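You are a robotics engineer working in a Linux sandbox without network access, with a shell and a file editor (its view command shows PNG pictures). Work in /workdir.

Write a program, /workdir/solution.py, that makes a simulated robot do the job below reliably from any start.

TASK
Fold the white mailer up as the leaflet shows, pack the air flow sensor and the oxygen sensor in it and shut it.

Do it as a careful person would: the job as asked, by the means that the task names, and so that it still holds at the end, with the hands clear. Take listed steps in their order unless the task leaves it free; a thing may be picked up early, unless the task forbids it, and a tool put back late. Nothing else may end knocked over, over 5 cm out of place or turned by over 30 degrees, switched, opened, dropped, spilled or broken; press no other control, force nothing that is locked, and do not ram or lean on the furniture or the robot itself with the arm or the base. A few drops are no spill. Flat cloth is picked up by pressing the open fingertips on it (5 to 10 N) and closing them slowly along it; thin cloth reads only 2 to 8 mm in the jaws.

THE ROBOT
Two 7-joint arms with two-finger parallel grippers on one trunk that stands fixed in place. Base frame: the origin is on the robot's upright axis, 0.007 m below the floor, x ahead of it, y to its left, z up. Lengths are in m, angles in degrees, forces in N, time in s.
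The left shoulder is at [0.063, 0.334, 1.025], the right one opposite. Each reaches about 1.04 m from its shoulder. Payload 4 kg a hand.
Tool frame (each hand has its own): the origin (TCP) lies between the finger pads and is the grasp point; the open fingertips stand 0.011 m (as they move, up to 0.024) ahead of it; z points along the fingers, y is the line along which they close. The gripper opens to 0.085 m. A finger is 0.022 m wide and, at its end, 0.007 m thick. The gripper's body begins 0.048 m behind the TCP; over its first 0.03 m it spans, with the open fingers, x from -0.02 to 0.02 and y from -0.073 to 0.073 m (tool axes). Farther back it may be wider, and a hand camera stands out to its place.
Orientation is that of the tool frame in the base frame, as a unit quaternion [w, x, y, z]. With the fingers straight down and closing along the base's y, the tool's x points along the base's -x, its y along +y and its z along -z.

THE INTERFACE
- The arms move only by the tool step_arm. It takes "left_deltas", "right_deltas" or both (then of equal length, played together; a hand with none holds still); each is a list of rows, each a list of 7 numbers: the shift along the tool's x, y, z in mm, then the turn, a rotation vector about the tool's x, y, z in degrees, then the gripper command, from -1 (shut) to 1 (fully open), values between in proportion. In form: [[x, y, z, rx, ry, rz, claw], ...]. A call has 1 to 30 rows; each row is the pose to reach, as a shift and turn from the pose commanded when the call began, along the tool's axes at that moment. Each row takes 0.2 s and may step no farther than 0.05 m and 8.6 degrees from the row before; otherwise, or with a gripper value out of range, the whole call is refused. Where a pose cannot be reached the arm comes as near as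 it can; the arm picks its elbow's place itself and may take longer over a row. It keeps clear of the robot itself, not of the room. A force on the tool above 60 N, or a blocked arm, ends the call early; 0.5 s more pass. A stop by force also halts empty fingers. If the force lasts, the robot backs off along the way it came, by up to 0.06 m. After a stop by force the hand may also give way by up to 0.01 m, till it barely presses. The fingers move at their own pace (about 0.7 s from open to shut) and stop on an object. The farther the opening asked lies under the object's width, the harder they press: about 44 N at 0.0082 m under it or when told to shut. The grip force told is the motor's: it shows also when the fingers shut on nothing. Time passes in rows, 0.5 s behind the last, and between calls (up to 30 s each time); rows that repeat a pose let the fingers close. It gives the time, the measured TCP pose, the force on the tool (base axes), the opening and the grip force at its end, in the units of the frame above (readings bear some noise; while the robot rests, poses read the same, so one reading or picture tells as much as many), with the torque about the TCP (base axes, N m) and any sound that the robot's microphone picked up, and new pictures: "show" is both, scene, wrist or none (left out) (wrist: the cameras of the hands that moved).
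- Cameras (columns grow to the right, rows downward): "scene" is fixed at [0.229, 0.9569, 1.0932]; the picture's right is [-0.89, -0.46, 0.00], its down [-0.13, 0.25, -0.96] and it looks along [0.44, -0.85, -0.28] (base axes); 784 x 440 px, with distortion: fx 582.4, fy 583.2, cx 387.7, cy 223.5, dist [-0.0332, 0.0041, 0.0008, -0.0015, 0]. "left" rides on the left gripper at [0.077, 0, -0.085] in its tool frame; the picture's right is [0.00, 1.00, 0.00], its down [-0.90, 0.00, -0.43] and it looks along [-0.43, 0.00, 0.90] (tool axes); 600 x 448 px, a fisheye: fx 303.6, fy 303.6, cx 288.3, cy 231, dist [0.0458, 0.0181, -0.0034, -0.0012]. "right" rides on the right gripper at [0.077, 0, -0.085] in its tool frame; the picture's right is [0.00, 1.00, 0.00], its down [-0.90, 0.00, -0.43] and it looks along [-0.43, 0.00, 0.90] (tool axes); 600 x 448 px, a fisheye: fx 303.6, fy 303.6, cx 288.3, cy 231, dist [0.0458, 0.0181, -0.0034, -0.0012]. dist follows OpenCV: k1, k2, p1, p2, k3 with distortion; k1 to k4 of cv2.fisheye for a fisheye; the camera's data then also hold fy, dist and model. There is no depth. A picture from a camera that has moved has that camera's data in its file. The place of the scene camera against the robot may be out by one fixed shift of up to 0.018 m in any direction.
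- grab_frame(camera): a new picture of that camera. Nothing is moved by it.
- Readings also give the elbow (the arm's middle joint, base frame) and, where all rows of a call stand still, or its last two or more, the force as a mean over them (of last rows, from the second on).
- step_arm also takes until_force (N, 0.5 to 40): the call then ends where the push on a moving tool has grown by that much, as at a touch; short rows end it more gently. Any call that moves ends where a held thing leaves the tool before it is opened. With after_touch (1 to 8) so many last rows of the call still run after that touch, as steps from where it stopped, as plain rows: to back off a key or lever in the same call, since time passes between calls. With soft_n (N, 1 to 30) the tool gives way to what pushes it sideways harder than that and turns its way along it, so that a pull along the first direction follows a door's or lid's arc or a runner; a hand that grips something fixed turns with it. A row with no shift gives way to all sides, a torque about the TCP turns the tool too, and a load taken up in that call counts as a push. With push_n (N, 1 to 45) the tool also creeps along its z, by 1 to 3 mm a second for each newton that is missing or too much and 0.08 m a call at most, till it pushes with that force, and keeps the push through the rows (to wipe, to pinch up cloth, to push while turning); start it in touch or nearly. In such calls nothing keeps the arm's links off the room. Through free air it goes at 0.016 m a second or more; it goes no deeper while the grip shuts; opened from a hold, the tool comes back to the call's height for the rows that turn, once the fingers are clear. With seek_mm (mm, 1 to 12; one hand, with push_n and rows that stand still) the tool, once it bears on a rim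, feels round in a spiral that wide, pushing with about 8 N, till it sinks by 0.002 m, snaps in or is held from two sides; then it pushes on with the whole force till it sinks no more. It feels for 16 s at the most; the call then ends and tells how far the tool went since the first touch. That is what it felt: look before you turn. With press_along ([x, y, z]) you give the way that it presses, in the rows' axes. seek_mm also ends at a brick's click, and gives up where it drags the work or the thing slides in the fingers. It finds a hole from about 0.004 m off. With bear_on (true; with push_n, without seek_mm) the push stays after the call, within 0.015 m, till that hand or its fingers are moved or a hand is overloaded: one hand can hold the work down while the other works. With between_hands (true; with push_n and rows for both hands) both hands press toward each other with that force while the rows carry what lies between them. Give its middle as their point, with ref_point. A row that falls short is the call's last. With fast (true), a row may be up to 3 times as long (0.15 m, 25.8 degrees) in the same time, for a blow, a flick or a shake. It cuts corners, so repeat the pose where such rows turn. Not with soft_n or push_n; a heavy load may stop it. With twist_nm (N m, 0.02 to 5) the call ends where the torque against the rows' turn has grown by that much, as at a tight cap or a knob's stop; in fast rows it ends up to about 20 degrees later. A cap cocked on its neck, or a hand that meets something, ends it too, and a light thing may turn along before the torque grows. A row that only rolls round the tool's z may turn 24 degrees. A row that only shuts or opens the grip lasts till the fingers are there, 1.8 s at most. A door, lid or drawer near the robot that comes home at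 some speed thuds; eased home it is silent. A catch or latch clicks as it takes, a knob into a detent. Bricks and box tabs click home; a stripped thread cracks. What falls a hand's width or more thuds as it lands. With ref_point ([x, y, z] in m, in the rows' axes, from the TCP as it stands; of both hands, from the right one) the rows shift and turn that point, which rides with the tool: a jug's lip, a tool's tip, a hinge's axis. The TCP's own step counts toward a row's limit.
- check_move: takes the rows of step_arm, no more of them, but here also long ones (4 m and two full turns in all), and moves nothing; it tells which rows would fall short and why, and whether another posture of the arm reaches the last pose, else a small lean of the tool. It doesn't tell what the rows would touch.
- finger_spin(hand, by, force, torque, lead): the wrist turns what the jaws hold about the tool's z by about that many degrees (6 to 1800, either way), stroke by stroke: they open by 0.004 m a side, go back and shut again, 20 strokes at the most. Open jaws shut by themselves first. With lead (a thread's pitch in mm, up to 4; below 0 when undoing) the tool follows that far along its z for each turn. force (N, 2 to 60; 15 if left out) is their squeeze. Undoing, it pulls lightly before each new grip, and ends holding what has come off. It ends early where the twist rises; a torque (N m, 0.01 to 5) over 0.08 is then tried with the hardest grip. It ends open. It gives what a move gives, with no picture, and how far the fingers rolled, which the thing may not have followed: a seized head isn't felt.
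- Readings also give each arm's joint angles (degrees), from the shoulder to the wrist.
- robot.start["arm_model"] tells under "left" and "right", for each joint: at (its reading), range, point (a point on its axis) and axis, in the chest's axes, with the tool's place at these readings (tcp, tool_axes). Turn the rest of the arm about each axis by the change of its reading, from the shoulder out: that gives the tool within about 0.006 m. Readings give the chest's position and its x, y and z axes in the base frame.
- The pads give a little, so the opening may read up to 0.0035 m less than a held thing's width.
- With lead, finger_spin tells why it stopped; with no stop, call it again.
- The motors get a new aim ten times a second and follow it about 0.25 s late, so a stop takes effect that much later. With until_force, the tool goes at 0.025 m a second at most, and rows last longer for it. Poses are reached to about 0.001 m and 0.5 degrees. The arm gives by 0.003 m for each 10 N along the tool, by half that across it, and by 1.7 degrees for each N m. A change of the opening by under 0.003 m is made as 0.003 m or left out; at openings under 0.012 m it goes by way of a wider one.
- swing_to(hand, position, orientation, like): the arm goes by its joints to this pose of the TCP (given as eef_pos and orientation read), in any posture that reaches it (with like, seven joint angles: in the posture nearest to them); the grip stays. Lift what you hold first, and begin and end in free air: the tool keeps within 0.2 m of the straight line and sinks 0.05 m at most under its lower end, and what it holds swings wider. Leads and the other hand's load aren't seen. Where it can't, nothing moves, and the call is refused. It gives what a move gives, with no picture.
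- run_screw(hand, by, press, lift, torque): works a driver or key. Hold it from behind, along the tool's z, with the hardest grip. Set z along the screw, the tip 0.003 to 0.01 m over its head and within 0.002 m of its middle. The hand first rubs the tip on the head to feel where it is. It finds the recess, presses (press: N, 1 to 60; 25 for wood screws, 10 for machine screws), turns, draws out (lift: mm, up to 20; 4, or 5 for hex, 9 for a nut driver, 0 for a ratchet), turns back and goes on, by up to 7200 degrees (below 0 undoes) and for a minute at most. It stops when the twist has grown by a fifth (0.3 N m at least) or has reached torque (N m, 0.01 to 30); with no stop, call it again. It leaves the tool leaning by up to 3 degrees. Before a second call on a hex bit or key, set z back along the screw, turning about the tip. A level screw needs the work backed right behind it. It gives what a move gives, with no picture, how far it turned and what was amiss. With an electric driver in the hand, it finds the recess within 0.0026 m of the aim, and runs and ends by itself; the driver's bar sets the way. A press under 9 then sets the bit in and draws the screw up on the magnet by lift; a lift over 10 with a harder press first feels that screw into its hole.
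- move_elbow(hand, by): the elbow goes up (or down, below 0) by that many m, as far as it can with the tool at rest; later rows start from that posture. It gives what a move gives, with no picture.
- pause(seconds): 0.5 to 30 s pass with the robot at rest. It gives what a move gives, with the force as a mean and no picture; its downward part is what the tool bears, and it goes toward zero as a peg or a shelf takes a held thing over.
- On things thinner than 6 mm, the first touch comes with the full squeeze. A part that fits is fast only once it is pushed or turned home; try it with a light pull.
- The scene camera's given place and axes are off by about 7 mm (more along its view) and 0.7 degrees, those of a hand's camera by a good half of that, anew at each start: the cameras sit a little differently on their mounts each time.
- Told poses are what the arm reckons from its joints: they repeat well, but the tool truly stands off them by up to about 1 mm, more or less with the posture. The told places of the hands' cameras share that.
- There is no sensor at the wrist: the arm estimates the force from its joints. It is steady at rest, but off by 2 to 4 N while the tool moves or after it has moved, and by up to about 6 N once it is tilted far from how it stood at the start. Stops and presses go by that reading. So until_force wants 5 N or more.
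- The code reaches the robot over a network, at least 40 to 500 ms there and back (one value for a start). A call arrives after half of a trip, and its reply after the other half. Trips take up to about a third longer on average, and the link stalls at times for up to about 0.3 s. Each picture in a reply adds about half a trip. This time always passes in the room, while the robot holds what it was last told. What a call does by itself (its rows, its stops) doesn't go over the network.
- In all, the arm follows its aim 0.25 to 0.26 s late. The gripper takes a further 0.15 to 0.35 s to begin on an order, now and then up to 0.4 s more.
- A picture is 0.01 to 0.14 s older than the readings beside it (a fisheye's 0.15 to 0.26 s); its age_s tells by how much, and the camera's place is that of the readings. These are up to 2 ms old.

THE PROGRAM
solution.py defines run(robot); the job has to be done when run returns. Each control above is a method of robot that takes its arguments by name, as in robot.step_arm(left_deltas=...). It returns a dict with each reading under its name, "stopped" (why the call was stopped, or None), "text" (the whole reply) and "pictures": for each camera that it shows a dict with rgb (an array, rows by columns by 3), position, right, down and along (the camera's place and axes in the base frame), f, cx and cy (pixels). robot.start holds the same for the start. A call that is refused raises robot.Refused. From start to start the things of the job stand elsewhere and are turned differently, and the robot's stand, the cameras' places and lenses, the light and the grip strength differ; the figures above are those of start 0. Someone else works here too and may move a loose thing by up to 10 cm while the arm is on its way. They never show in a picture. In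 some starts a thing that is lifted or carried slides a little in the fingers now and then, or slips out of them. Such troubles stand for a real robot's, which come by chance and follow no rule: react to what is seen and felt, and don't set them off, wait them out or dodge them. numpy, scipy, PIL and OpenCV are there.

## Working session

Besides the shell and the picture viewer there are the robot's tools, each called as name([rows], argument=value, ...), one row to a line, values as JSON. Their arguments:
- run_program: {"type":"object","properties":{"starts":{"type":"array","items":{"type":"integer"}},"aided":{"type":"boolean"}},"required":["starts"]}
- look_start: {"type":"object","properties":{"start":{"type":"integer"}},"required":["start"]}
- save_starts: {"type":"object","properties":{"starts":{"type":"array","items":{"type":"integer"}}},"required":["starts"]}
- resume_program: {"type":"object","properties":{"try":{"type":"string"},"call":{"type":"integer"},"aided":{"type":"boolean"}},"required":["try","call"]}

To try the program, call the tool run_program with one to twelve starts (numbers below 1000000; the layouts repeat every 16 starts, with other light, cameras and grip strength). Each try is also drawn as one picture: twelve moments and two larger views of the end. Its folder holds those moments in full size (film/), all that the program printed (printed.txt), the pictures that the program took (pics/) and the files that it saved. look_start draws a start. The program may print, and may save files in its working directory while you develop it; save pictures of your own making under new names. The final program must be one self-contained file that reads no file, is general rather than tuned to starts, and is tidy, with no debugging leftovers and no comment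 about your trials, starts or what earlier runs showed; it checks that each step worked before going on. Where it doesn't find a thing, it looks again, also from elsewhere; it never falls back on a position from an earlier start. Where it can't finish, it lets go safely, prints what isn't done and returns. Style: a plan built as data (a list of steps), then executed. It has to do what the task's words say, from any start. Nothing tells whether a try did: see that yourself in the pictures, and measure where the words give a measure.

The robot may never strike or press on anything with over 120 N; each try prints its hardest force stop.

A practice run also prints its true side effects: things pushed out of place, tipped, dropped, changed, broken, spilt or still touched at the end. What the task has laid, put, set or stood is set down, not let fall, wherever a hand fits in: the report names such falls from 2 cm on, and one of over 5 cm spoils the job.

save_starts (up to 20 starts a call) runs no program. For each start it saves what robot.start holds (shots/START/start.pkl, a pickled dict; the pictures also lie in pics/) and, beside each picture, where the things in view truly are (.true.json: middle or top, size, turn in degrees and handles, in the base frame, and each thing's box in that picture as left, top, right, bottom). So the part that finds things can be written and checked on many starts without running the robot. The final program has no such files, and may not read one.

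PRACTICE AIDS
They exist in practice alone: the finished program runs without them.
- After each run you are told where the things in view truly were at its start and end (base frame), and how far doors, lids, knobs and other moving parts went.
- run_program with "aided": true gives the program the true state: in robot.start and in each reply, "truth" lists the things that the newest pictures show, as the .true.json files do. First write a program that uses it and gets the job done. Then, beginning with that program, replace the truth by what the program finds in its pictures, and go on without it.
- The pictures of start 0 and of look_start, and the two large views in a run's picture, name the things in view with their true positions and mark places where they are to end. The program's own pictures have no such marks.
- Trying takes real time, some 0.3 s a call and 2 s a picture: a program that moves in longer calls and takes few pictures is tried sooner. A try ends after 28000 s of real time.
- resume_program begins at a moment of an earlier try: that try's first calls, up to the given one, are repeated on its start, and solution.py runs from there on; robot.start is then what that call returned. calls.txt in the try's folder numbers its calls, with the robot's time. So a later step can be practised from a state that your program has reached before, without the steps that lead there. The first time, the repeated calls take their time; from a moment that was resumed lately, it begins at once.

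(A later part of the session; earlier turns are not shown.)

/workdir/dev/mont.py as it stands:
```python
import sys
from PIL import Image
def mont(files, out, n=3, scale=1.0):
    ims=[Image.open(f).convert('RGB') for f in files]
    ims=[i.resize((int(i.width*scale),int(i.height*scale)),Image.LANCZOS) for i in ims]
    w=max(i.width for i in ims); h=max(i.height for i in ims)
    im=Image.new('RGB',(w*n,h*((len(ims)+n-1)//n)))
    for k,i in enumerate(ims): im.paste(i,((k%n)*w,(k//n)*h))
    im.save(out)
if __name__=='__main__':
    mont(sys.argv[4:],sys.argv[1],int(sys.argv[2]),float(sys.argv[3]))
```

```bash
        demand(self.angle(name) > 88, f"the {name} does not stay in")

    def shut_lid(self):
        """Brings the lid down with its flap held bent, so that this goes in behind the front wall."""
        lid, flap = self.angle("lid") - 6, self.angle("flap") - 12
        self.hold("left", on_corner(), [(130, 0, 60), (25, 0, 25)], 25)
        path = [over_lid(lid, flap)] + [over_lid(max(lid, a), max(flap, b)) for a, b in (
            (3, 70), (10, 90), (25, 108), (40, 118), (54, 120), (61, 120), (67, 113))]
        self.enter("right", [path[0].moved(*by) for by in ((170, 15, 15), (70, 15, 15))], path)
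        self.eyes.expect({"lid": 90, "flap": 90})
        self.work("right", path[:-2])
        peek('54')
        self.work("right", path[-2:] + [on_lid(angle) for angle in (72, 78, 84, 88, 91, 94)])
        self.arms.rest(3)
        self.leave("right", [on_lid(90).moved(20, 0, 50)])
        self.let_up("left")
        self.eyes.look()
        demand(self.angle("lid") > 87, "the lid is not shut")

    # ---- packing

    def pack(self, name):
        hand = self.hand_for(name)
        grip = self.pick(name, hand, lambda sensor: GRIPS[name])
        box = self.eyes.mailer.pose
        self.carry(name, hand, grip, box @ shift(SIDE[hand] * 190, 0, -2 * CARD) @ grip.berth)

        def over_berth(x, y, z):
            return grip.around(box @ shift(x, y, z) @ grip.berth), 0

        stopped = self.stroke(hand, [over_berth(SIDE[hand] * 190, -5, 72), over_berth(0, -5, 72), over_berth(0, 0, 66)])
        demand(not stopped, stopped)
        peek('over')
        self.stroke(hand, [over_berth(0, 0, 4)], until_force=6)
        demand(apart(over_berth(0, 0, 4)[0], self.arms.pose(hand))[0] < 12, f"the {name} does not go into the box")
        self.set_down(hand, over_berth(0, 0, 0)[0], grip.width + 8)
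        peek('laid')
        self.reach(hand, [(box @ shift(SIDE[hand] * 130, -20, 30) @ inv(box) @ self.arms.aim[hand], grip.width + 8)])
        self.leave(hand)
        del self.eyes.sensors[name]
        self.eyes.look()


PLAN = [
    ("find the mailer and the sensors", Job.survey),
    ("move the oxygen sensor out of the way", Job.park, "oxygen sensor"),
    ("move the air flow sensor out of the way", Job.park, "air flow sensor"),
    ("slide the blank to the bench's edge", Job.slide_to_edge),
    ("sight the cameras in", Job.sight_in),
    ("fold the front wall", Job.fold_front),
    ("raise the lid off the bench", Job.raise_back),
    ("fold the back wall", Job.fold_back),
    ("fold the right ears in", Job.fold_ears, "right"),
    ("fold the left ears in", Job.fold_ears, "left"),
    ("roll the left side over its ears", Job.roll_side, "left"),
    ("roll the right side over its ears", Job.roll_side, "right"),
    ("pack the oxygen sensor", Job.pack, "oxygen sensor"),
    ("pack the air flow sensor", Job.pack, "air flow sensor"),
    ("bend the tuck flap", Job.fold_flap),
    ("fold the right wing in", Job.fold_wing, "right"),
    ("fold the left wing in", Job.fold_wing, "left"),
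    ("shut the lid", Job.shut_lid),
]
EOF
python3 - <<'EOF'
s=open('/workdir/dev/p6_push.py').read()
s=s.replace('"""The fingertip\'s track for the first stroke of the best series; None if the blank is there already."""','"""The first stroke of the best series, as the fingertip\'s track and the blank\'s new pose; None if it is there."""')
s=s.replace("            tracks = np.c_[tips[0, :, 0] - 13 * facing * STROKE_ENTRY, tips[0]]\n","            tracks = np.c_[tips[0, :, 0] - 13 * facing * STROKE_ENTRY, tips[0]]\n            ends = np.c_[places[0, :, -1] - facings[0, :, -1] * BALANCE, facings[0, :, -1]]\n")
s=s.replace("    return tracks[best[1]]\n","    origin, facing = ends[best[1]]\n    return tracks[best[1]], shift(*raised(origin, pose[2, 3])) @ turn(Z, np.angle(facing, deg=True))\n")
open('/workdir/dev/p6_push.py','w').write(s)
EOF
cat > dev/hooks.py <<'EOF'
# ---- development hooks
import traceback, base64, zlib
_S = {'n': 0, 'truth': {}, 'job': None, 'calls': 0}
class Spy:
    def __init__(s, r): s.r = r; s.start = r.start; s.Refused = r.Refused
    def __getattr__(s, k):
        f = getattr(s.r, k)
        def g(*a, **o):
            x = f(*a, **o); _S['calls'] += 1
            if k == 'grab_frame': _S['truth'].update(tr(x))
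            else:
                _S['truth'] = {}
                e = extra(x)
                if e and 'touch' not in e: log('   ', k, x['time_s'], e[:200])
            return x
        return g
def _truth(): return {'truth': list(_S['truth'].values())}
SH = {v: SHORT[k] for k, v in LONG.items()}
def compare(tag, m):
    r = _truth(); o = f"  {tag} #{_S['n']} box {m.pose[:3, 3]} {heading(m.pose[:, 0]):.1f}"; T = true_named(r)
    if 'white mailer' in tr(r):
        B = true_box(r); o += f" err {(m.pose - B)[:3, 3]} {wrap(heading(m.pose[:, 0]) - heading(B[:, 0])):.1f}"
    log(o, ' '.join(f"{SH[k]}={v:.0f}" + (f"({v - T[k]:+.0f})" if k in T and abs(v - T[k]) > 1 else '' if k in T or not T else '?') for k, v in m.angles.items() if k != 'floor' and (abs(v) > 2.5 or abs(T.get(k, 0)) > 2.5)))
def _wrap(cls, name, after):
    f = getattr(cls, name)
    def g(s, *a, **o):
        x = f(s, *a, **o); after(s, x); return x
    setattr(cls, name, g)
def _snap(s, views):
    _S['n'] += 1
    d = dict(views=[(v.hand, {k: (cv2.imencode('.png', x)[1] if k == 'rgb' else x) for k, x in v.lens.items()}, s.mounts[v.hand], v.balls) for v in views], truth=_truth(),
             mailer=s.mailer and (s.mailer.pose, s.mailer.angles), edge=s.bench and s.bench.edge, unsure=list(s.unsure), locked=set(s.locked), sensors=dict(s.sensors), step=_S.get('step'))
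    pickle.dump(d, open(f"v{_S['n']:03d}.pkl", 'wb'))
_wrap(Eyes, 'snap', _snap)
_wrap(Eyes, 'look', lambda s, x: compare(f'look {int(s.last[1].sum())}/{int(s.last[0].sum())}' + (f' span{s.last[2]}' if s.last[2] else ''), s.mailer))
_wrap(Eyes, 'calibrate', lambda s, x: compare(f'calib {x} ' + ' '.join(f'{m[:3, 3]}{rotvec(m)}' for m in s.mounts.values()), s.mailer))
_fs = find_sensors
def find_sensors(names, views, *a, **o):
    x = _fs(names, views, *a, **o); T = _S['truth']
    log(f"  sensors #{_S['n']}", ' '.join(f'{n[:3]}{b}:{s:.2f}' for s, n, b, p in find_sensors.offers), ' '.join(f"{n[:3]} {p[:2, 3]} {heading(p[:, 0]):.0f}" + (f" err {(p[:3, 3] - np.multiply(T[n]['centre'], 1000)) @ p[:3, :3]} {wrap(heading(p[:, 0]) - T[n]['yaw']):.0f}" if n in T else '') for n, p in x.items()))
    return x
def peek(tag):
    j = _S['job']; a = j.arms
    if PEEK: j.eyes.snap()
    r = _truth() if PEEK else a.reading
    log(f"  peek {tag} #{_S['n']} t={a.reading['time_s']} L{a.force('left')} R{a.force('right')} {state(r)}")
def _save(j):
    e = j.eyes
    return dict(mounts=e.mounts, bench=e.bench and (e.bench.edge, None if e.bench.clearance is None else np.uint8(np.minimum(e.bench.clearance, 255))), mailer=e.mailer and (e.mailer.pose, e.mailer.angles),
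                sensors=e.sensors, unsure=e.unsure, locked=e.locked, job={k: v for k, v in vars(j).items() if k not in ('arms', 'eyes')}, aim=j.arms.aim, jaws=j.arms.jaws, time=j.arms.reading['time_s'])
def _load(j, d):
    e = j.eyes; e.mounts, e.sensors, e.unsure, e.locked = d['mounts'], d['sensors'], d['unsure'], d['locked']
    e.bench = Bench(d['bench'][0]); e.bench.clearance = d['bench'][1].astype(float); e.mailer = Mailer(*d['mailer']); vars(j).update(d['job']); j.arms.aim, j.arms.jaws = d['aim'], d['jaws']
def run(robot):
    j = _S['job'] = Job(Spy(robot))
    if STATE: _load(j, pickle.loads(zlib.decompress(base64.b64decode(STATE))))
    for k, (what, action, *args) in list(enumerate(PLAN))[FIRST:LAST + 1]:
        pickle.dump(_save(j), open(f'state{k}.pkl', 'wb')); _S['step'] = k
        log(f"STEP {k} {what} t={j.arms.reading['time_s']}", *(j.arms.joints(h).astype(int) for h in HANDS))
        try:
            if 'attempt' in globals():
                if not attempt(j, what, action, args): log('FAILED'); break
            else: action(j, *args)
        except Exception:
            log('FAILED', traceback.format_exc()[-900:]); log(*(j.arms.joints(h).astype(int) for h in HANDS), [j.arms.opening(h) for h in HANDS]); j.eyes.snap(); log(state(_truth())); break
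    else:
        pickle.dump(_save(j), open(f'state{k + 1}.pkl', 'wb')); log('ALL DONE', j.arms.reading['time_s'])
EOF
cat > mk.py <<'EOF'
#!/usr/bin/env python3
"""mk.py [last=N] [peek=1] [from=RUN:STEP] [extra=file]"""
import sys,glob,base64,zlib,pickle,py_compile
o=dict(a.split('=') for a in sys.argv[1:]); st=''; first=0
if 'from' in o:
    run,first=o['from'].split(':'); raw=open(f'/workdir/runs/{run}/state{first}.pkl','rb').read(); st=base64.b64encode(zlib.compress(raw)).decode()
    t=pickle.loads(raw)['time']; L=[l.split() for l in open(f'/workdir/runs/{run}/calls.txt') if l[0].isdigit()]
    k=min(range(len(L)),key=lambda i:abs(float(L[i][1])-t)); print('resume',run,'call',L[k][0],L[k])
src=''.join(open(f).read() for f in sorted(glob.glob('/workdir/dev/p*.py'))+['/workdir/dev/dbg.py','/workdir/dev/hooks.py']+([o['extra']] if 'extra' in o else []))
src+=f"\nFIRST, LAST, PEEK, STATE = {first}, {o.get('last',99)}, {o.get('peek',0)}, {st!r}\n"
open('/workdir/solution.py','w').write(src); py_compile.compile('/workdir/solution.py',doraise=True)
EOF
chmod +x mk.py; ./mk.py last=4; grep -h "STOP\|left the" runs/*/log.txt | cut -c1-250 | tail -4; python3 -c "
exec(open('/workdir/dev/vis.py').read())
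a=Arms(FakeRobot(pickle.load(open('/workdir/shots/0/start.pkl','rb'))));print(a.chain['left'].points,a.shoulder('right'))"
```

```text
STOP stopped in row 2 (left hand): the held thing left the tool; the commanded pose is now the measured one
w18 21.7 0.4: t=224.7 L[ 0.5 -1.9  2.4] R[-1.   0.4 -0.5] box [532.4   9.4 744.9] -91.7 t0 F=88 B=87 eLF=89 eRF=90 eLB=89 eRB=90 Lo=89 Lt=79 Li=90 Ro=1 wR=1 stopped in row 2 (left hand): the held thing left the tool; the commanded pose is now the mea
STOP the left hand fell short
STOP the left hand fell short
[[  60.2  330.   896.6]
 [  63.1  334.5 1025. ]
 [ 120.3  304.5 1225.4]
 [ 176.8  264.  1424. ]
 [ 358.7  364.7 1407.3]
 [ 449.6  418.5 1399.8]
 [ 450.2  418.4 1232.3]] [  63.7 -333.7 1025. ]
```

run_program(starts=[1,4,11,13], aided=true)

```text
start 1: the program ran to its end; ended at 96 s after 55 calls; force stops 0; side effects: none; picture: runs/029_start1/film.png
truly, at the start (base frame, m): white mailer middle [0.625, -0.139, 0.751], turned 21.0 degrees; air flow sensor middle [0.682, -0.414, 0.759], turned -133.0 degrees; white mailer inside top [0.623, -0.136, 0.752], turned 21.0 degrees; oxygen sensor middle [0.851, 0.069, 0.76], turned -122.0 degrees; white mailer left front ear middle [0.558, -0.25, 0.751], turned to -0.0 degrees (shut 90.0, open 0.0); white mailer left wall top middle [0.49, -0.192, 0.751], turned to -0.0 degrees (shut 90.0, open 0.0); white mailer left inner wall middle [0.461, -0.204, 0.751], turned to -0.0 degrees (shut 90.0, open 0.0); white mailer left outer wall middle [0.52, -0.18, 0.751], turned to -0.0 degrees (shut 90.0, open 0.0); white mailer front wall middle [0.654, -0.214, 0.751], turned to 0.0 degrees (shut 90.0, open 0.0); white mailer tuck flap middle [0.539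, 0.079, 0.751], turned to -0.0 degrees (shut 90.0, open 0.0); white mailer left lid wing middle [0.48, -0.024, 0.751], turned to 0.0 degrees (shut 90.0, open 0.0); white mailer lid middle [0.567, 0.009, 0.751], turned to -0.0 degrees (shut 90.0, open 0.0); white mailer left back ear middle [0.501, -0.103, 0.751], turned to 0.0 degrees (shut 90.0, open 0.0); white mailer right lid wing middle [0.653, 0.043, 0.751], turned to 0.0 degrees (shut 90.0, open 0.0); white mailer back wall middle [0.595, -0.064, 0.751], turned to -0.0 degrees (shut 90.0, open 0.0); white mailer right front ear middle [0.749, -0.176, 0.751], turned to -0.0 degrees (shut 90.0, open 0.0)
truly, at the end (base frame, m): white mailer middle [0.625, -0.139, 0.751], turned 21.0 degrees; air flow sensor middle [0.682, -0.414, 0.759], turned -133.0 degrees; white mailer inside top [0.623, -0.136, 0.752], turned 21.0 degrees; oxygen sensor middle [0.851, 0.069, 0.76], turned -122.0 degrees; white mailer tuck flap middle [0.539, 0.079, 0.751], turned to -0.0 degrees (shut 90.0, open 0.0); white mailer right lid wing middle [0.653, 0.043, 0.751], turned to 0.0 degrees (shut 90.0, open 0.0); white mailer lid middle [0.567, 0.009, 0.751], turned to -0.0 degrees (shut 90.0, open 0.0); white mailer left front ear middle [0.558, -0.25, 0.751], turned to -0.0 degrees (shut 90.0, open 0.0); white mailer front wall middle [0.654, -0.214, 0.751], turned to 0.0 degrees (shut 90.0, open 0.0); white mailer left lid wing middle [0.48, -0.024, 0.751], turned to 0.0 degrees (shut 90.0, open 0.0)
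truly, parts that move: white mailer left front ear turns from 90 (shut) to 0 (open) degrees: -0 at the start, -0 to -0 on the way, -0 at the end; white mailer left wall top turns from 90 (shut) to 0 (open) degrees: -0 at the start, -0 to -0 on the way, -0 at the end; white mailer left inner wall turns from 90 (shut) to 0 (open) degrees: -0 at the start, -0 to -0 on the way, -0 at the end; white mailer left outer wall turns from 90 (shut) to 0 (open) degrees: -0 at the start, -0 to -0 on the way, -0 at the end; white mailer front wall turns from 90 (shut) to 0 (open) degrees: 0 at the start, 0 to 0 on the way, 0 at the end; white mailer tuck flap turns from 90 (shut) to 0 (open) degrees: -0 at the start, -0 to -0 on the way, -0 at the end; white mailer left lid wing turns from 90 (shut) to 0 (open) degrees: 0 at the start, 0 to 0 on the way, 0 at the end; white mailer lid turns from 90 (shut) to 0 (open) degrees: -0 at the start, -0 to -0 on the way, -0 at the end

start 4: the program ran to its end; ended at 41 s after 19 calls; force stops 0; side effects: none; picture: runs/029_start4/film.png
truly, at the start (base frame, m): white mailer middle [0.642, 0.197, 0.744], turned -96.0 degrees; air flow sensor middle [0.855, -0.153, 0.752], turned 172.0 degrees; white mailer inside top [0.646, 0.197, 0.746], turned -96.0 degrees; oxygen sensor middle [0.742, 0.478, 0.754], turned 96.0 degrees; white mailer left front ear middle [0.573, 0.307, 0.744], turned to -0.0 degrees (shut 90.0, open 0.0); white mailer left wall top middle [0.656, 0.341, 0.744], turned to -0.0 degrees (shut 90.0, open 0.0); white mailer left outer wall middle [0.653, 0.309, 0.744], turned to -0.0 degrees (shut 90.0, open 0.0); white mailer left inner wall middle [0.659, 0.373, 0.744], turned to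 -0.0 degrees (shut 90.0, open 0.0); white mailer front wall middle [0.562, 0.205, 0.744], turned to 0.0 degrees (shut 90.0, open 0.0); white mailer left back ear middle [0.731, 0.291, 0.744], turned to 0.0 degrees (shut 90.0, open 0.0); white mailer right front ear middle [0.553, 0.103, 0.744], turned to -0.0 degrees (shut 90.0, open 0.0); white mailer back wall middle [0.722, 0.189, 0.744], turned to -0.0 degrees (shut 90.0, open 0.0); white mailer right outer wall middle [0.631, 0.085, 0.744], turned to -0.0 degrees (shut 90.0, open 0.0); white mailer left lid wing middle [0.81, 0.274, 0.744], turned to 0.0 degrees (shut 90.0, open 0.0); white mailer right wall top middle [0.628, 0.053, 0.744], turned to -0.0 degrees (shut 90.0, open 0.0); white mailer right back ear middle [0.711, 0.088, 0.744], turned to 0.0 degrees (shut 90.0, open 0.0)
truly, at the end (base frame, m): white mailer middle [0.642, 0.197, 0.744], turned -96.0 degrees; air flow sensor middle [0.855, -0.153, 0.752], turned 172.0 degrees; white mailer inside top [0.646, 0.197, 0.746], turned -96.0 degrees; oxygen sensor middle [0.83, 0.438, 0.754], turned 96.0 degrees; white mailer left inner wall middle [0.659, 0.373, 0.744], turned to -0.0 degrees (shut 90.0, open 0.0); white mailer left wall top middle [0.656, 0.341, 0.744], turned to -0.0 degrees (shut 90.0, open 0.0); white mailer left back ear middle [0.731, 0.291, 0.744], turned to 0.0 degrees (shut 90.0, open 0.0); white mailer left outer wall middle [0.653, 0.309, 0.744], turned to -0.0 degrees (shut 90.0, open 0.0); white mailer left lid wing middle [0.81, 0.274, 0.744], turned to 0.0 degrees (shut 90.0, open 0.0); white mailer left front ear middle [0.573, 0.307, 0.744], turned to -0.0 degrees (shut 90.0, open 0.0); white mailer back wall middle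 [0.722, 0.189, 0.744], turned to -0.0 degrees (shut 90.0, open 0.0); white mailer lid middle [0.801, 0.182, 0.744], turned to -0.0 degrees (shut 90.0, open 0.0); white mailer front wall middle [0.562, 0.205, 0.744], turned to 0.0 degrees (shut 90.0, open 0.0); white mailer tuck flap middle [0.875, 0.174, 0.744], turned to -0.0 degrees (shut 90.0, open 0.0); white mailer right lid wing middle [0.792, 0.089, 0.744], turned to 0.0 degrees (shut 90.0, open 0.0); white mailer right back ear middle [0.711, 0.088, 0.744], turned to 0.0 degrees (shut 90.0, open 0.0)
truly, parts that move: white mailer left front ear turns from 90 (shut) to 0 (open) degrees: -0 at the start, -0 to -0 on the way, -0 at the end; white mailer left wall top turns from 90 (shut) to 0 (open) degrees: -0 at the start, -0 to -0 on the way, -0 at the end; white mailer left outer wall turns from 90 (shut) to 0 (open) degrees: -0 at the start, -0 to -0 on the way, -0 at the end; white mailer left inner wall turns from 90 (shut) to 0 (open) degrees: -0 at the start, -0 to -0 on the way, -0 at the end; white mailer front wall turns from 90 (shut) to 0 (open) degrees: 0 at the start, 0 to 0 on the way, 0 at the end; white mailer left back ear turns from 90 (shut) to 0 (open) degrees: 0 at the start, 0 to 0 on the way, 0 at the end; white mailer right front ear turns from 90 (shut) to 0 (open) degrees: -0 at the start, -0 to -0 on the way, -0 at the end; white mailer back wall turns from 90 (shut) to 0 (open) degrees: -0 at the start, -0 to -0 on the way, -0 at the end

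start 11: the program ran to its end; ended at 42 s after 19 calls; force stops 0; side effects: return air is still touched; picture: runs/029_start11/film.png
truly, at the start (base frame, m): white mailer middle [0.566, 0.042, 0.743], turned 68.0 degrees; air flow sensor middle [0.637, -0.221, 0.75], turned 104.0 degrees; white mailer inside top [0.562, 0.044, 0.744], turned 68.0 degrees; oxygen sensor middle [0.591, 0.412, 0.752], turned -102.0 degrees; white mailer right lid wing middle [0.454, 0.189, 0.743], turned to 0.0 degrees (shut 90.0, open 0.0); white mailer right back ear middle [0.532, 0.167, 0.743], turned to 0.0 degrees (shut 90.0, open 0.0); white mailer right wall top middle [0.621, 0.176, 0.743], turned to -0.0 degrees (shut 90.0, open 0.0); white mailer right inner wall middle [0.633, 0.205, 0.743], turned to -0.0 degrees (shut 90.0, open 0.0); white mailer right outer wall middle [0.609, 0.146, 0.743], turned to -0.0 degrees (shut 90.0, open 0.0); white mailer lid middle [0.418, 0.103, 0.743], turned to -0.0 degrees (shut 90.0, open 0.0); white mailer back wall middle [0.491, 0.073, 0.743], turned to -0.0 degrees (shut 90.0, open 0.0); white mailer tuck flap middle [0.349, 0.132, 0.743], turned to -0.0 degrees (shut 90.0, open 0.0); white mailer right front ear middle [0.678, 0.107, 0.743], turned to -0.0 degrees (shut 90.0, open 0.0); white mailer left lid wing middle [0.383, 0.017, 0.743], turned to 0.0 degrees (shut 90.0, open 0.0); white mailer left back ear middle [0.454, -0.022, 0.743], turned to 0.0 degrees (shut 90.0, open 0.0); white mailer front wall middle [0.64, 0.012, 0.743], turned to 0.0 degrees (shut 90.0, open 0.0)
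truly, at the end (base frame, m): white mailer middle [0.566, 0.042, 0.743], turned 68.0 degrees; air flow sensor middle [0.634, -0.222, 0.75], turned 104.0 degrees; white mailer inside top [0.562, 0.044, 0.744], turned 68.0 degrees; oxygen sensor middle [0.591, 0.412, 0.752], turned -102.0 degrees; white mailer left front ear middle [0.6, -0.083, 0.743], turned to -0.0 degrees (shut 90.0, open 0.0); white mailer left inner wall middle [0.498, -0.121, 0.743], turned to 0.0 degrees (shut 90.0, open 0.0); white mailer left wall top middle [0.51, -0.092, 0.743], turned to -0.0 degrees (shut 90.0, open 0.0); white mailer left outer wall middle [0.523, -0.062, 0.743], turned to -0.0 degrees (shut 90.0, open 0.0); white mailer front wall middle [0.64, 0.012, 0.743], turned to 0.0 degrees (shut 90.0, open 0.0); white mailer left back ear middle [0.454, -0.022, 0.743], turned to 0.0 degrees (shut 90.0, open 0.0); white mailer right inner wall middle [0.633, 0.205, 0.743], turned to -0.0 degrees (shut 90.0, open 0.0); white mailer right wall top middle [0.621, 0.176, 0.743], turned to -0.0 degrees (shut 90.0, open 0.0); white mailer right front ear middle [0.678, 0.107, 0.743], turned to -0.0 degrees (shut 90.0, open 0.0); white mailer right back ear middle [0.532, 0.167, 0.743], turned to 0.0 degrees (shut 90.0, open 0.0); white mailer back wall middle [0.491, 0.073, 0.743], turned to -0.0 degrees (shut 90.0, open 0.0); white mailer right outer wall middle [0.609, 0.146, 0.743], turned to -0.0 degrees (shut 90.0, open 0.0)
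truly, parts that move: white mailer right lid wing turns from 90 (shut) to 0 (open) degrees: 0 at the start, 0 to 0 on the way, 0 at the end; white mailer right back ear turns from 90 (shut) to 0 (open) degrees: 0 at the start, 0 to 0 on the way, 0 at the end; white mailer right wall top turns from 90 (shut) to 0 (open) degrees: -0 at the start, -0 to -0 on the way, -0 at the end; white mailer right inner wall turns from 90 (shut) to 0 (open) degrees: -0 at the start, -0 to -0 on the way, -0 at the end; white mailer right outer wall turns from 90 (shut) to 0 (open) degrees: -0 at the start, -0 to -0 on the way, -0 at the end; white mailer lid turns from 90 (shut) to 0 (open) degrees: -0 at the start, -0 to -0 on the way, -0 at the end; white mailer back wall turns from 90 (shut) to 0 (open) degrees: -0 at the start, -0 to -0 on the way, -0 at the end; white mailer tuck flap turns from 90 (shut) to 0 (open) degrees: -0 at the start, -0 to -0 on the way, -0 at the end

start 13: the program ran to its end; ended at 150 s after 74 calls; force stops 0; side effects: none; picture: runs/029_start13/film.png
truly, at the start (base frame, m): white mailer middle [0.622, -0.294, 0.733], turned -9.0 degrees; air flow sensor middle [0.546, -0.469, 0.741], turned 123.0 degrees; white mailer inside top [0.622, -0.291, 0.735], turned -9.0 degrees; oxygen sensor middle [0.637, 0.16, 0.743], turned 47.0 degrees; white mailer left lid wing middle [0.556, -0.122, 0.733], turned to 0.0 degrees (shut 90.0, open 0.0); white mailer left front ear middle [0.508, -0.356, 0.733], turned to -0.0 degrees (shut 90.0, open 0.0); white mailer left back ear middle [0.533, -0.2, 0.733], turned to 0.0 degrees (shut 90.0, open 0.0); white mailer left inner wall middle [0.448, -0.266, 0.733], turned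 to -0.0 degrees (shut 90.0, open 0.0); white mailer left wall top middle [0.479, -0.271, 0.733], turned to -0.0 degrees (shut 90.0, open 0.0); white mailer left outer wall middle [0.511, -0.276, 0.733], turned to -0.0 degrees (shut 90.0, open 0.0); white mailer front wall middle [0.609, -0.374, 0.733], turned to 0.0 degrees (shut 90.0, open 0.0); white mailer tuck flap middle [0.66, -0.063, 0.733], turned to -0.0 degrees (shut 90.0, open 0.0); white mailer lid middle [0.648, -0.137, 0.733], turned to -0.0 degrees (shut 90.0, open 0.0); white mailer back wall middle [0.635, -0.215, 0.733], turned to -0.0 degrees (shut 90.0, open 0.0); white mailer right front ear middle [0.71, -0.389, 0.733], turned to -0.0 degrees (shut 90.0, open 0.0)
truly, at the end (base frame, m): white mailer middle [0.506, 0.016, 0.733], turned -87.0 degrees; air flow sensor middle [0.51, -0.52, 0.741], turned 120.0 degrees; white mailer inside top [0.51, 0.016, 0.735], turned -87.0 degrees; oxygen sensor middle [0.701, 0.34, 0.743], turned 50.0 degrees; white mailer left inner wall middle [0.497, 0.192, 0.733], turned to 0.0 degrees (shut 90.0, open 0.0); white mailer right inner wall middle [0.515, -0.161, 0.733], turned to 0.0 degrees (shut 90.0, open 0.0); white mailer left wall top middle [0.498, 0.16, 0.733], turned to -0.0 degrees (shut 90.0, open 0.0); white mailer right wall top middle [0.513, -0.129, 0.733], turned to 0.0 degrees (shut 90.0, open 0.0); white mailer left outer wall middle [0.5, 0.128, 0.733], turned to 0.0 degrees (shut 90.0, open 0.0); white mailer right outer wall middle [0.512, -0.097, 0.733], turned to -0.0 degrees (shut 90.0, open 0.0); white mailer left back ear middle [0.579, 0.122, 0.733], turned to 0.0 degrees (shut 90.0, open 0.0); white mailer left front ear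 middle [0.421, 0.114, 0.733], turned to 0.0 degrees (shut 90.0, open 0.0); white mailer right front ear middle [0.432, -0.091, 0.733], turned to 0.0 degrees (shut 90.0, open 0.0); white mailer right back ear middle [0.59, -0.083, 0.733], turned to 0.0 degrees (shut 90.0, open 0.0); white mailer left lid wing middle [0.66, 0.117, 0.733], turned to 0.0 degrees (shut 90.0, open 0.0); white mailer right lid wing middle [0.67, -0.069, 0.733], turned to 0.0 degrees (shut 90.0, open 0.0)
truly, parts that move: white mailer left lid wing turns from 90 (shut) to 0 (open) degrees: 0 at the start, 0 to 0 on the way, 0 at the end; white mailer left front ear turns from 90 (shut) to 0 (open) degrees: -0 at the start, -0 to -0 on the way, 0 at the end; white mailer left back ear turns from 90 (shut) to 0 (open) degrees: 0 at the start, 0 to 0 on the way, 0 at the end; white mailer left inner wall turns from 90 (shut) to 0 (open) degrees: -0 at the start, -0 to -0 on the way, 0 at the end; white mailer left wall top turns from 90 (shut) to 0 (open) degrees: -0 at the start, -0 to -0 on the way, -0 at the end; white mailer left outer wall turns from 90 (shut) to 0 (open) degrees: -0 at the start, -0 to -0 on the way, 0 at the end; white mailer front wall turns from 90 (shut) to 0 (open) degrees: 0 at the start, 0 to 0 on the way, -0 at the end; white mailer tuck flap turns from 90 (shut) to 0 (open) degrees: -0 at the start, -0 to -0 on the way, -0 at the end
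```

```bash
cd /workdir && ls && ls dev && wc -l dev/*.py && cat show.sh mk.py
```

```text
__pycache__
dev
mk.py
mk.sh
pics
runs
shots
show.sh
solution.py
start0
tmp
cam.py
dbg.py
geo.py
hooks.py
kin.py
mont.py
old
p1_motion.py
p2_mailer.py
p3_sight.py
p4_bench.py
p5_paths.py
p6_push.py
p7_eyes.py
p8_job.py
vis.py
   20 dev/cam.py
   46 dev/dbg.py
   81 dev/geo.py
   67 dev/hooks.py
   36 dev/kin.py
   11 dev/mont.py
  292 dev/p1_motion.py
  126 dev/p2_mailer.py
  170 dev/p3_sight.py
  146 dev/p4_bench.py
  183 dev/p5_paths.py
   92 dev/p6_push.py
   72 dev/p7_eyes.py
  479 dev/p8_job.py
   22 dev/vis.py
 1843 total
#!/bin/bash
cd /workdir; n=$(ls runs | tail -1 | cut -c1-3)
for d in runs/${n}_*; do echo "== $d $(tail -1 $d/calls.txt)"; cat $d/log.txt | grep -v '^touch' | cut -c1-${W:-260}; done
p=$(ls runs/${n}_*/pics/*.png 2>/dev/null | grep -v '/000_' | tail -${N:-9}); [ -n "$p" ] && python3 dev/mont.py tmp/m.png 3 0.65 $p
#!/usr/bin/env python3
"""mk.py [last=N] [peek=1] [from=RUN:STEP] [extra=file]"""
import sys,glob,base64,zlib,pickle,py_compile
o=dict(a.split('=') for a in sys.argv[1:]); st=''; first=0
if 'from' in o:
    run,first=o['from'].split(':'); raw=open(f'/workdir/runs/{run}/state{first}.pkl','rb').read(); st=base64.b64encode(zlib.compress(raw)).decode()
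    t=pickle.loads(raw)['time']; L=[l.split() for l in open(f'/workdir/runs/{run}/calls.txt') if l[0].isdigit()]
    k=min(range(len(L)),key=lambda i:abs(float(L[i][1])-t)); print('resume',run,'call',L[k][0],L[k])
src=''.join(open(f).read() for f in sorted(glob.glob('/workdir/dev/p*.py'))+['/workdir/dev/dbg.py','/workdir/dev/hooks.py']+([o['extra']] if 'extra' in o else []))
src+=f"\nFIRST, LAST, PEEK, STATE = {first}, {o.get('last',99)}, {o.get('peek',0)}, {st!r}\n"
open('/workdir/solution.py','w').write(src); py_compile.compile('/workdir/solution.py',doraise=True)
```

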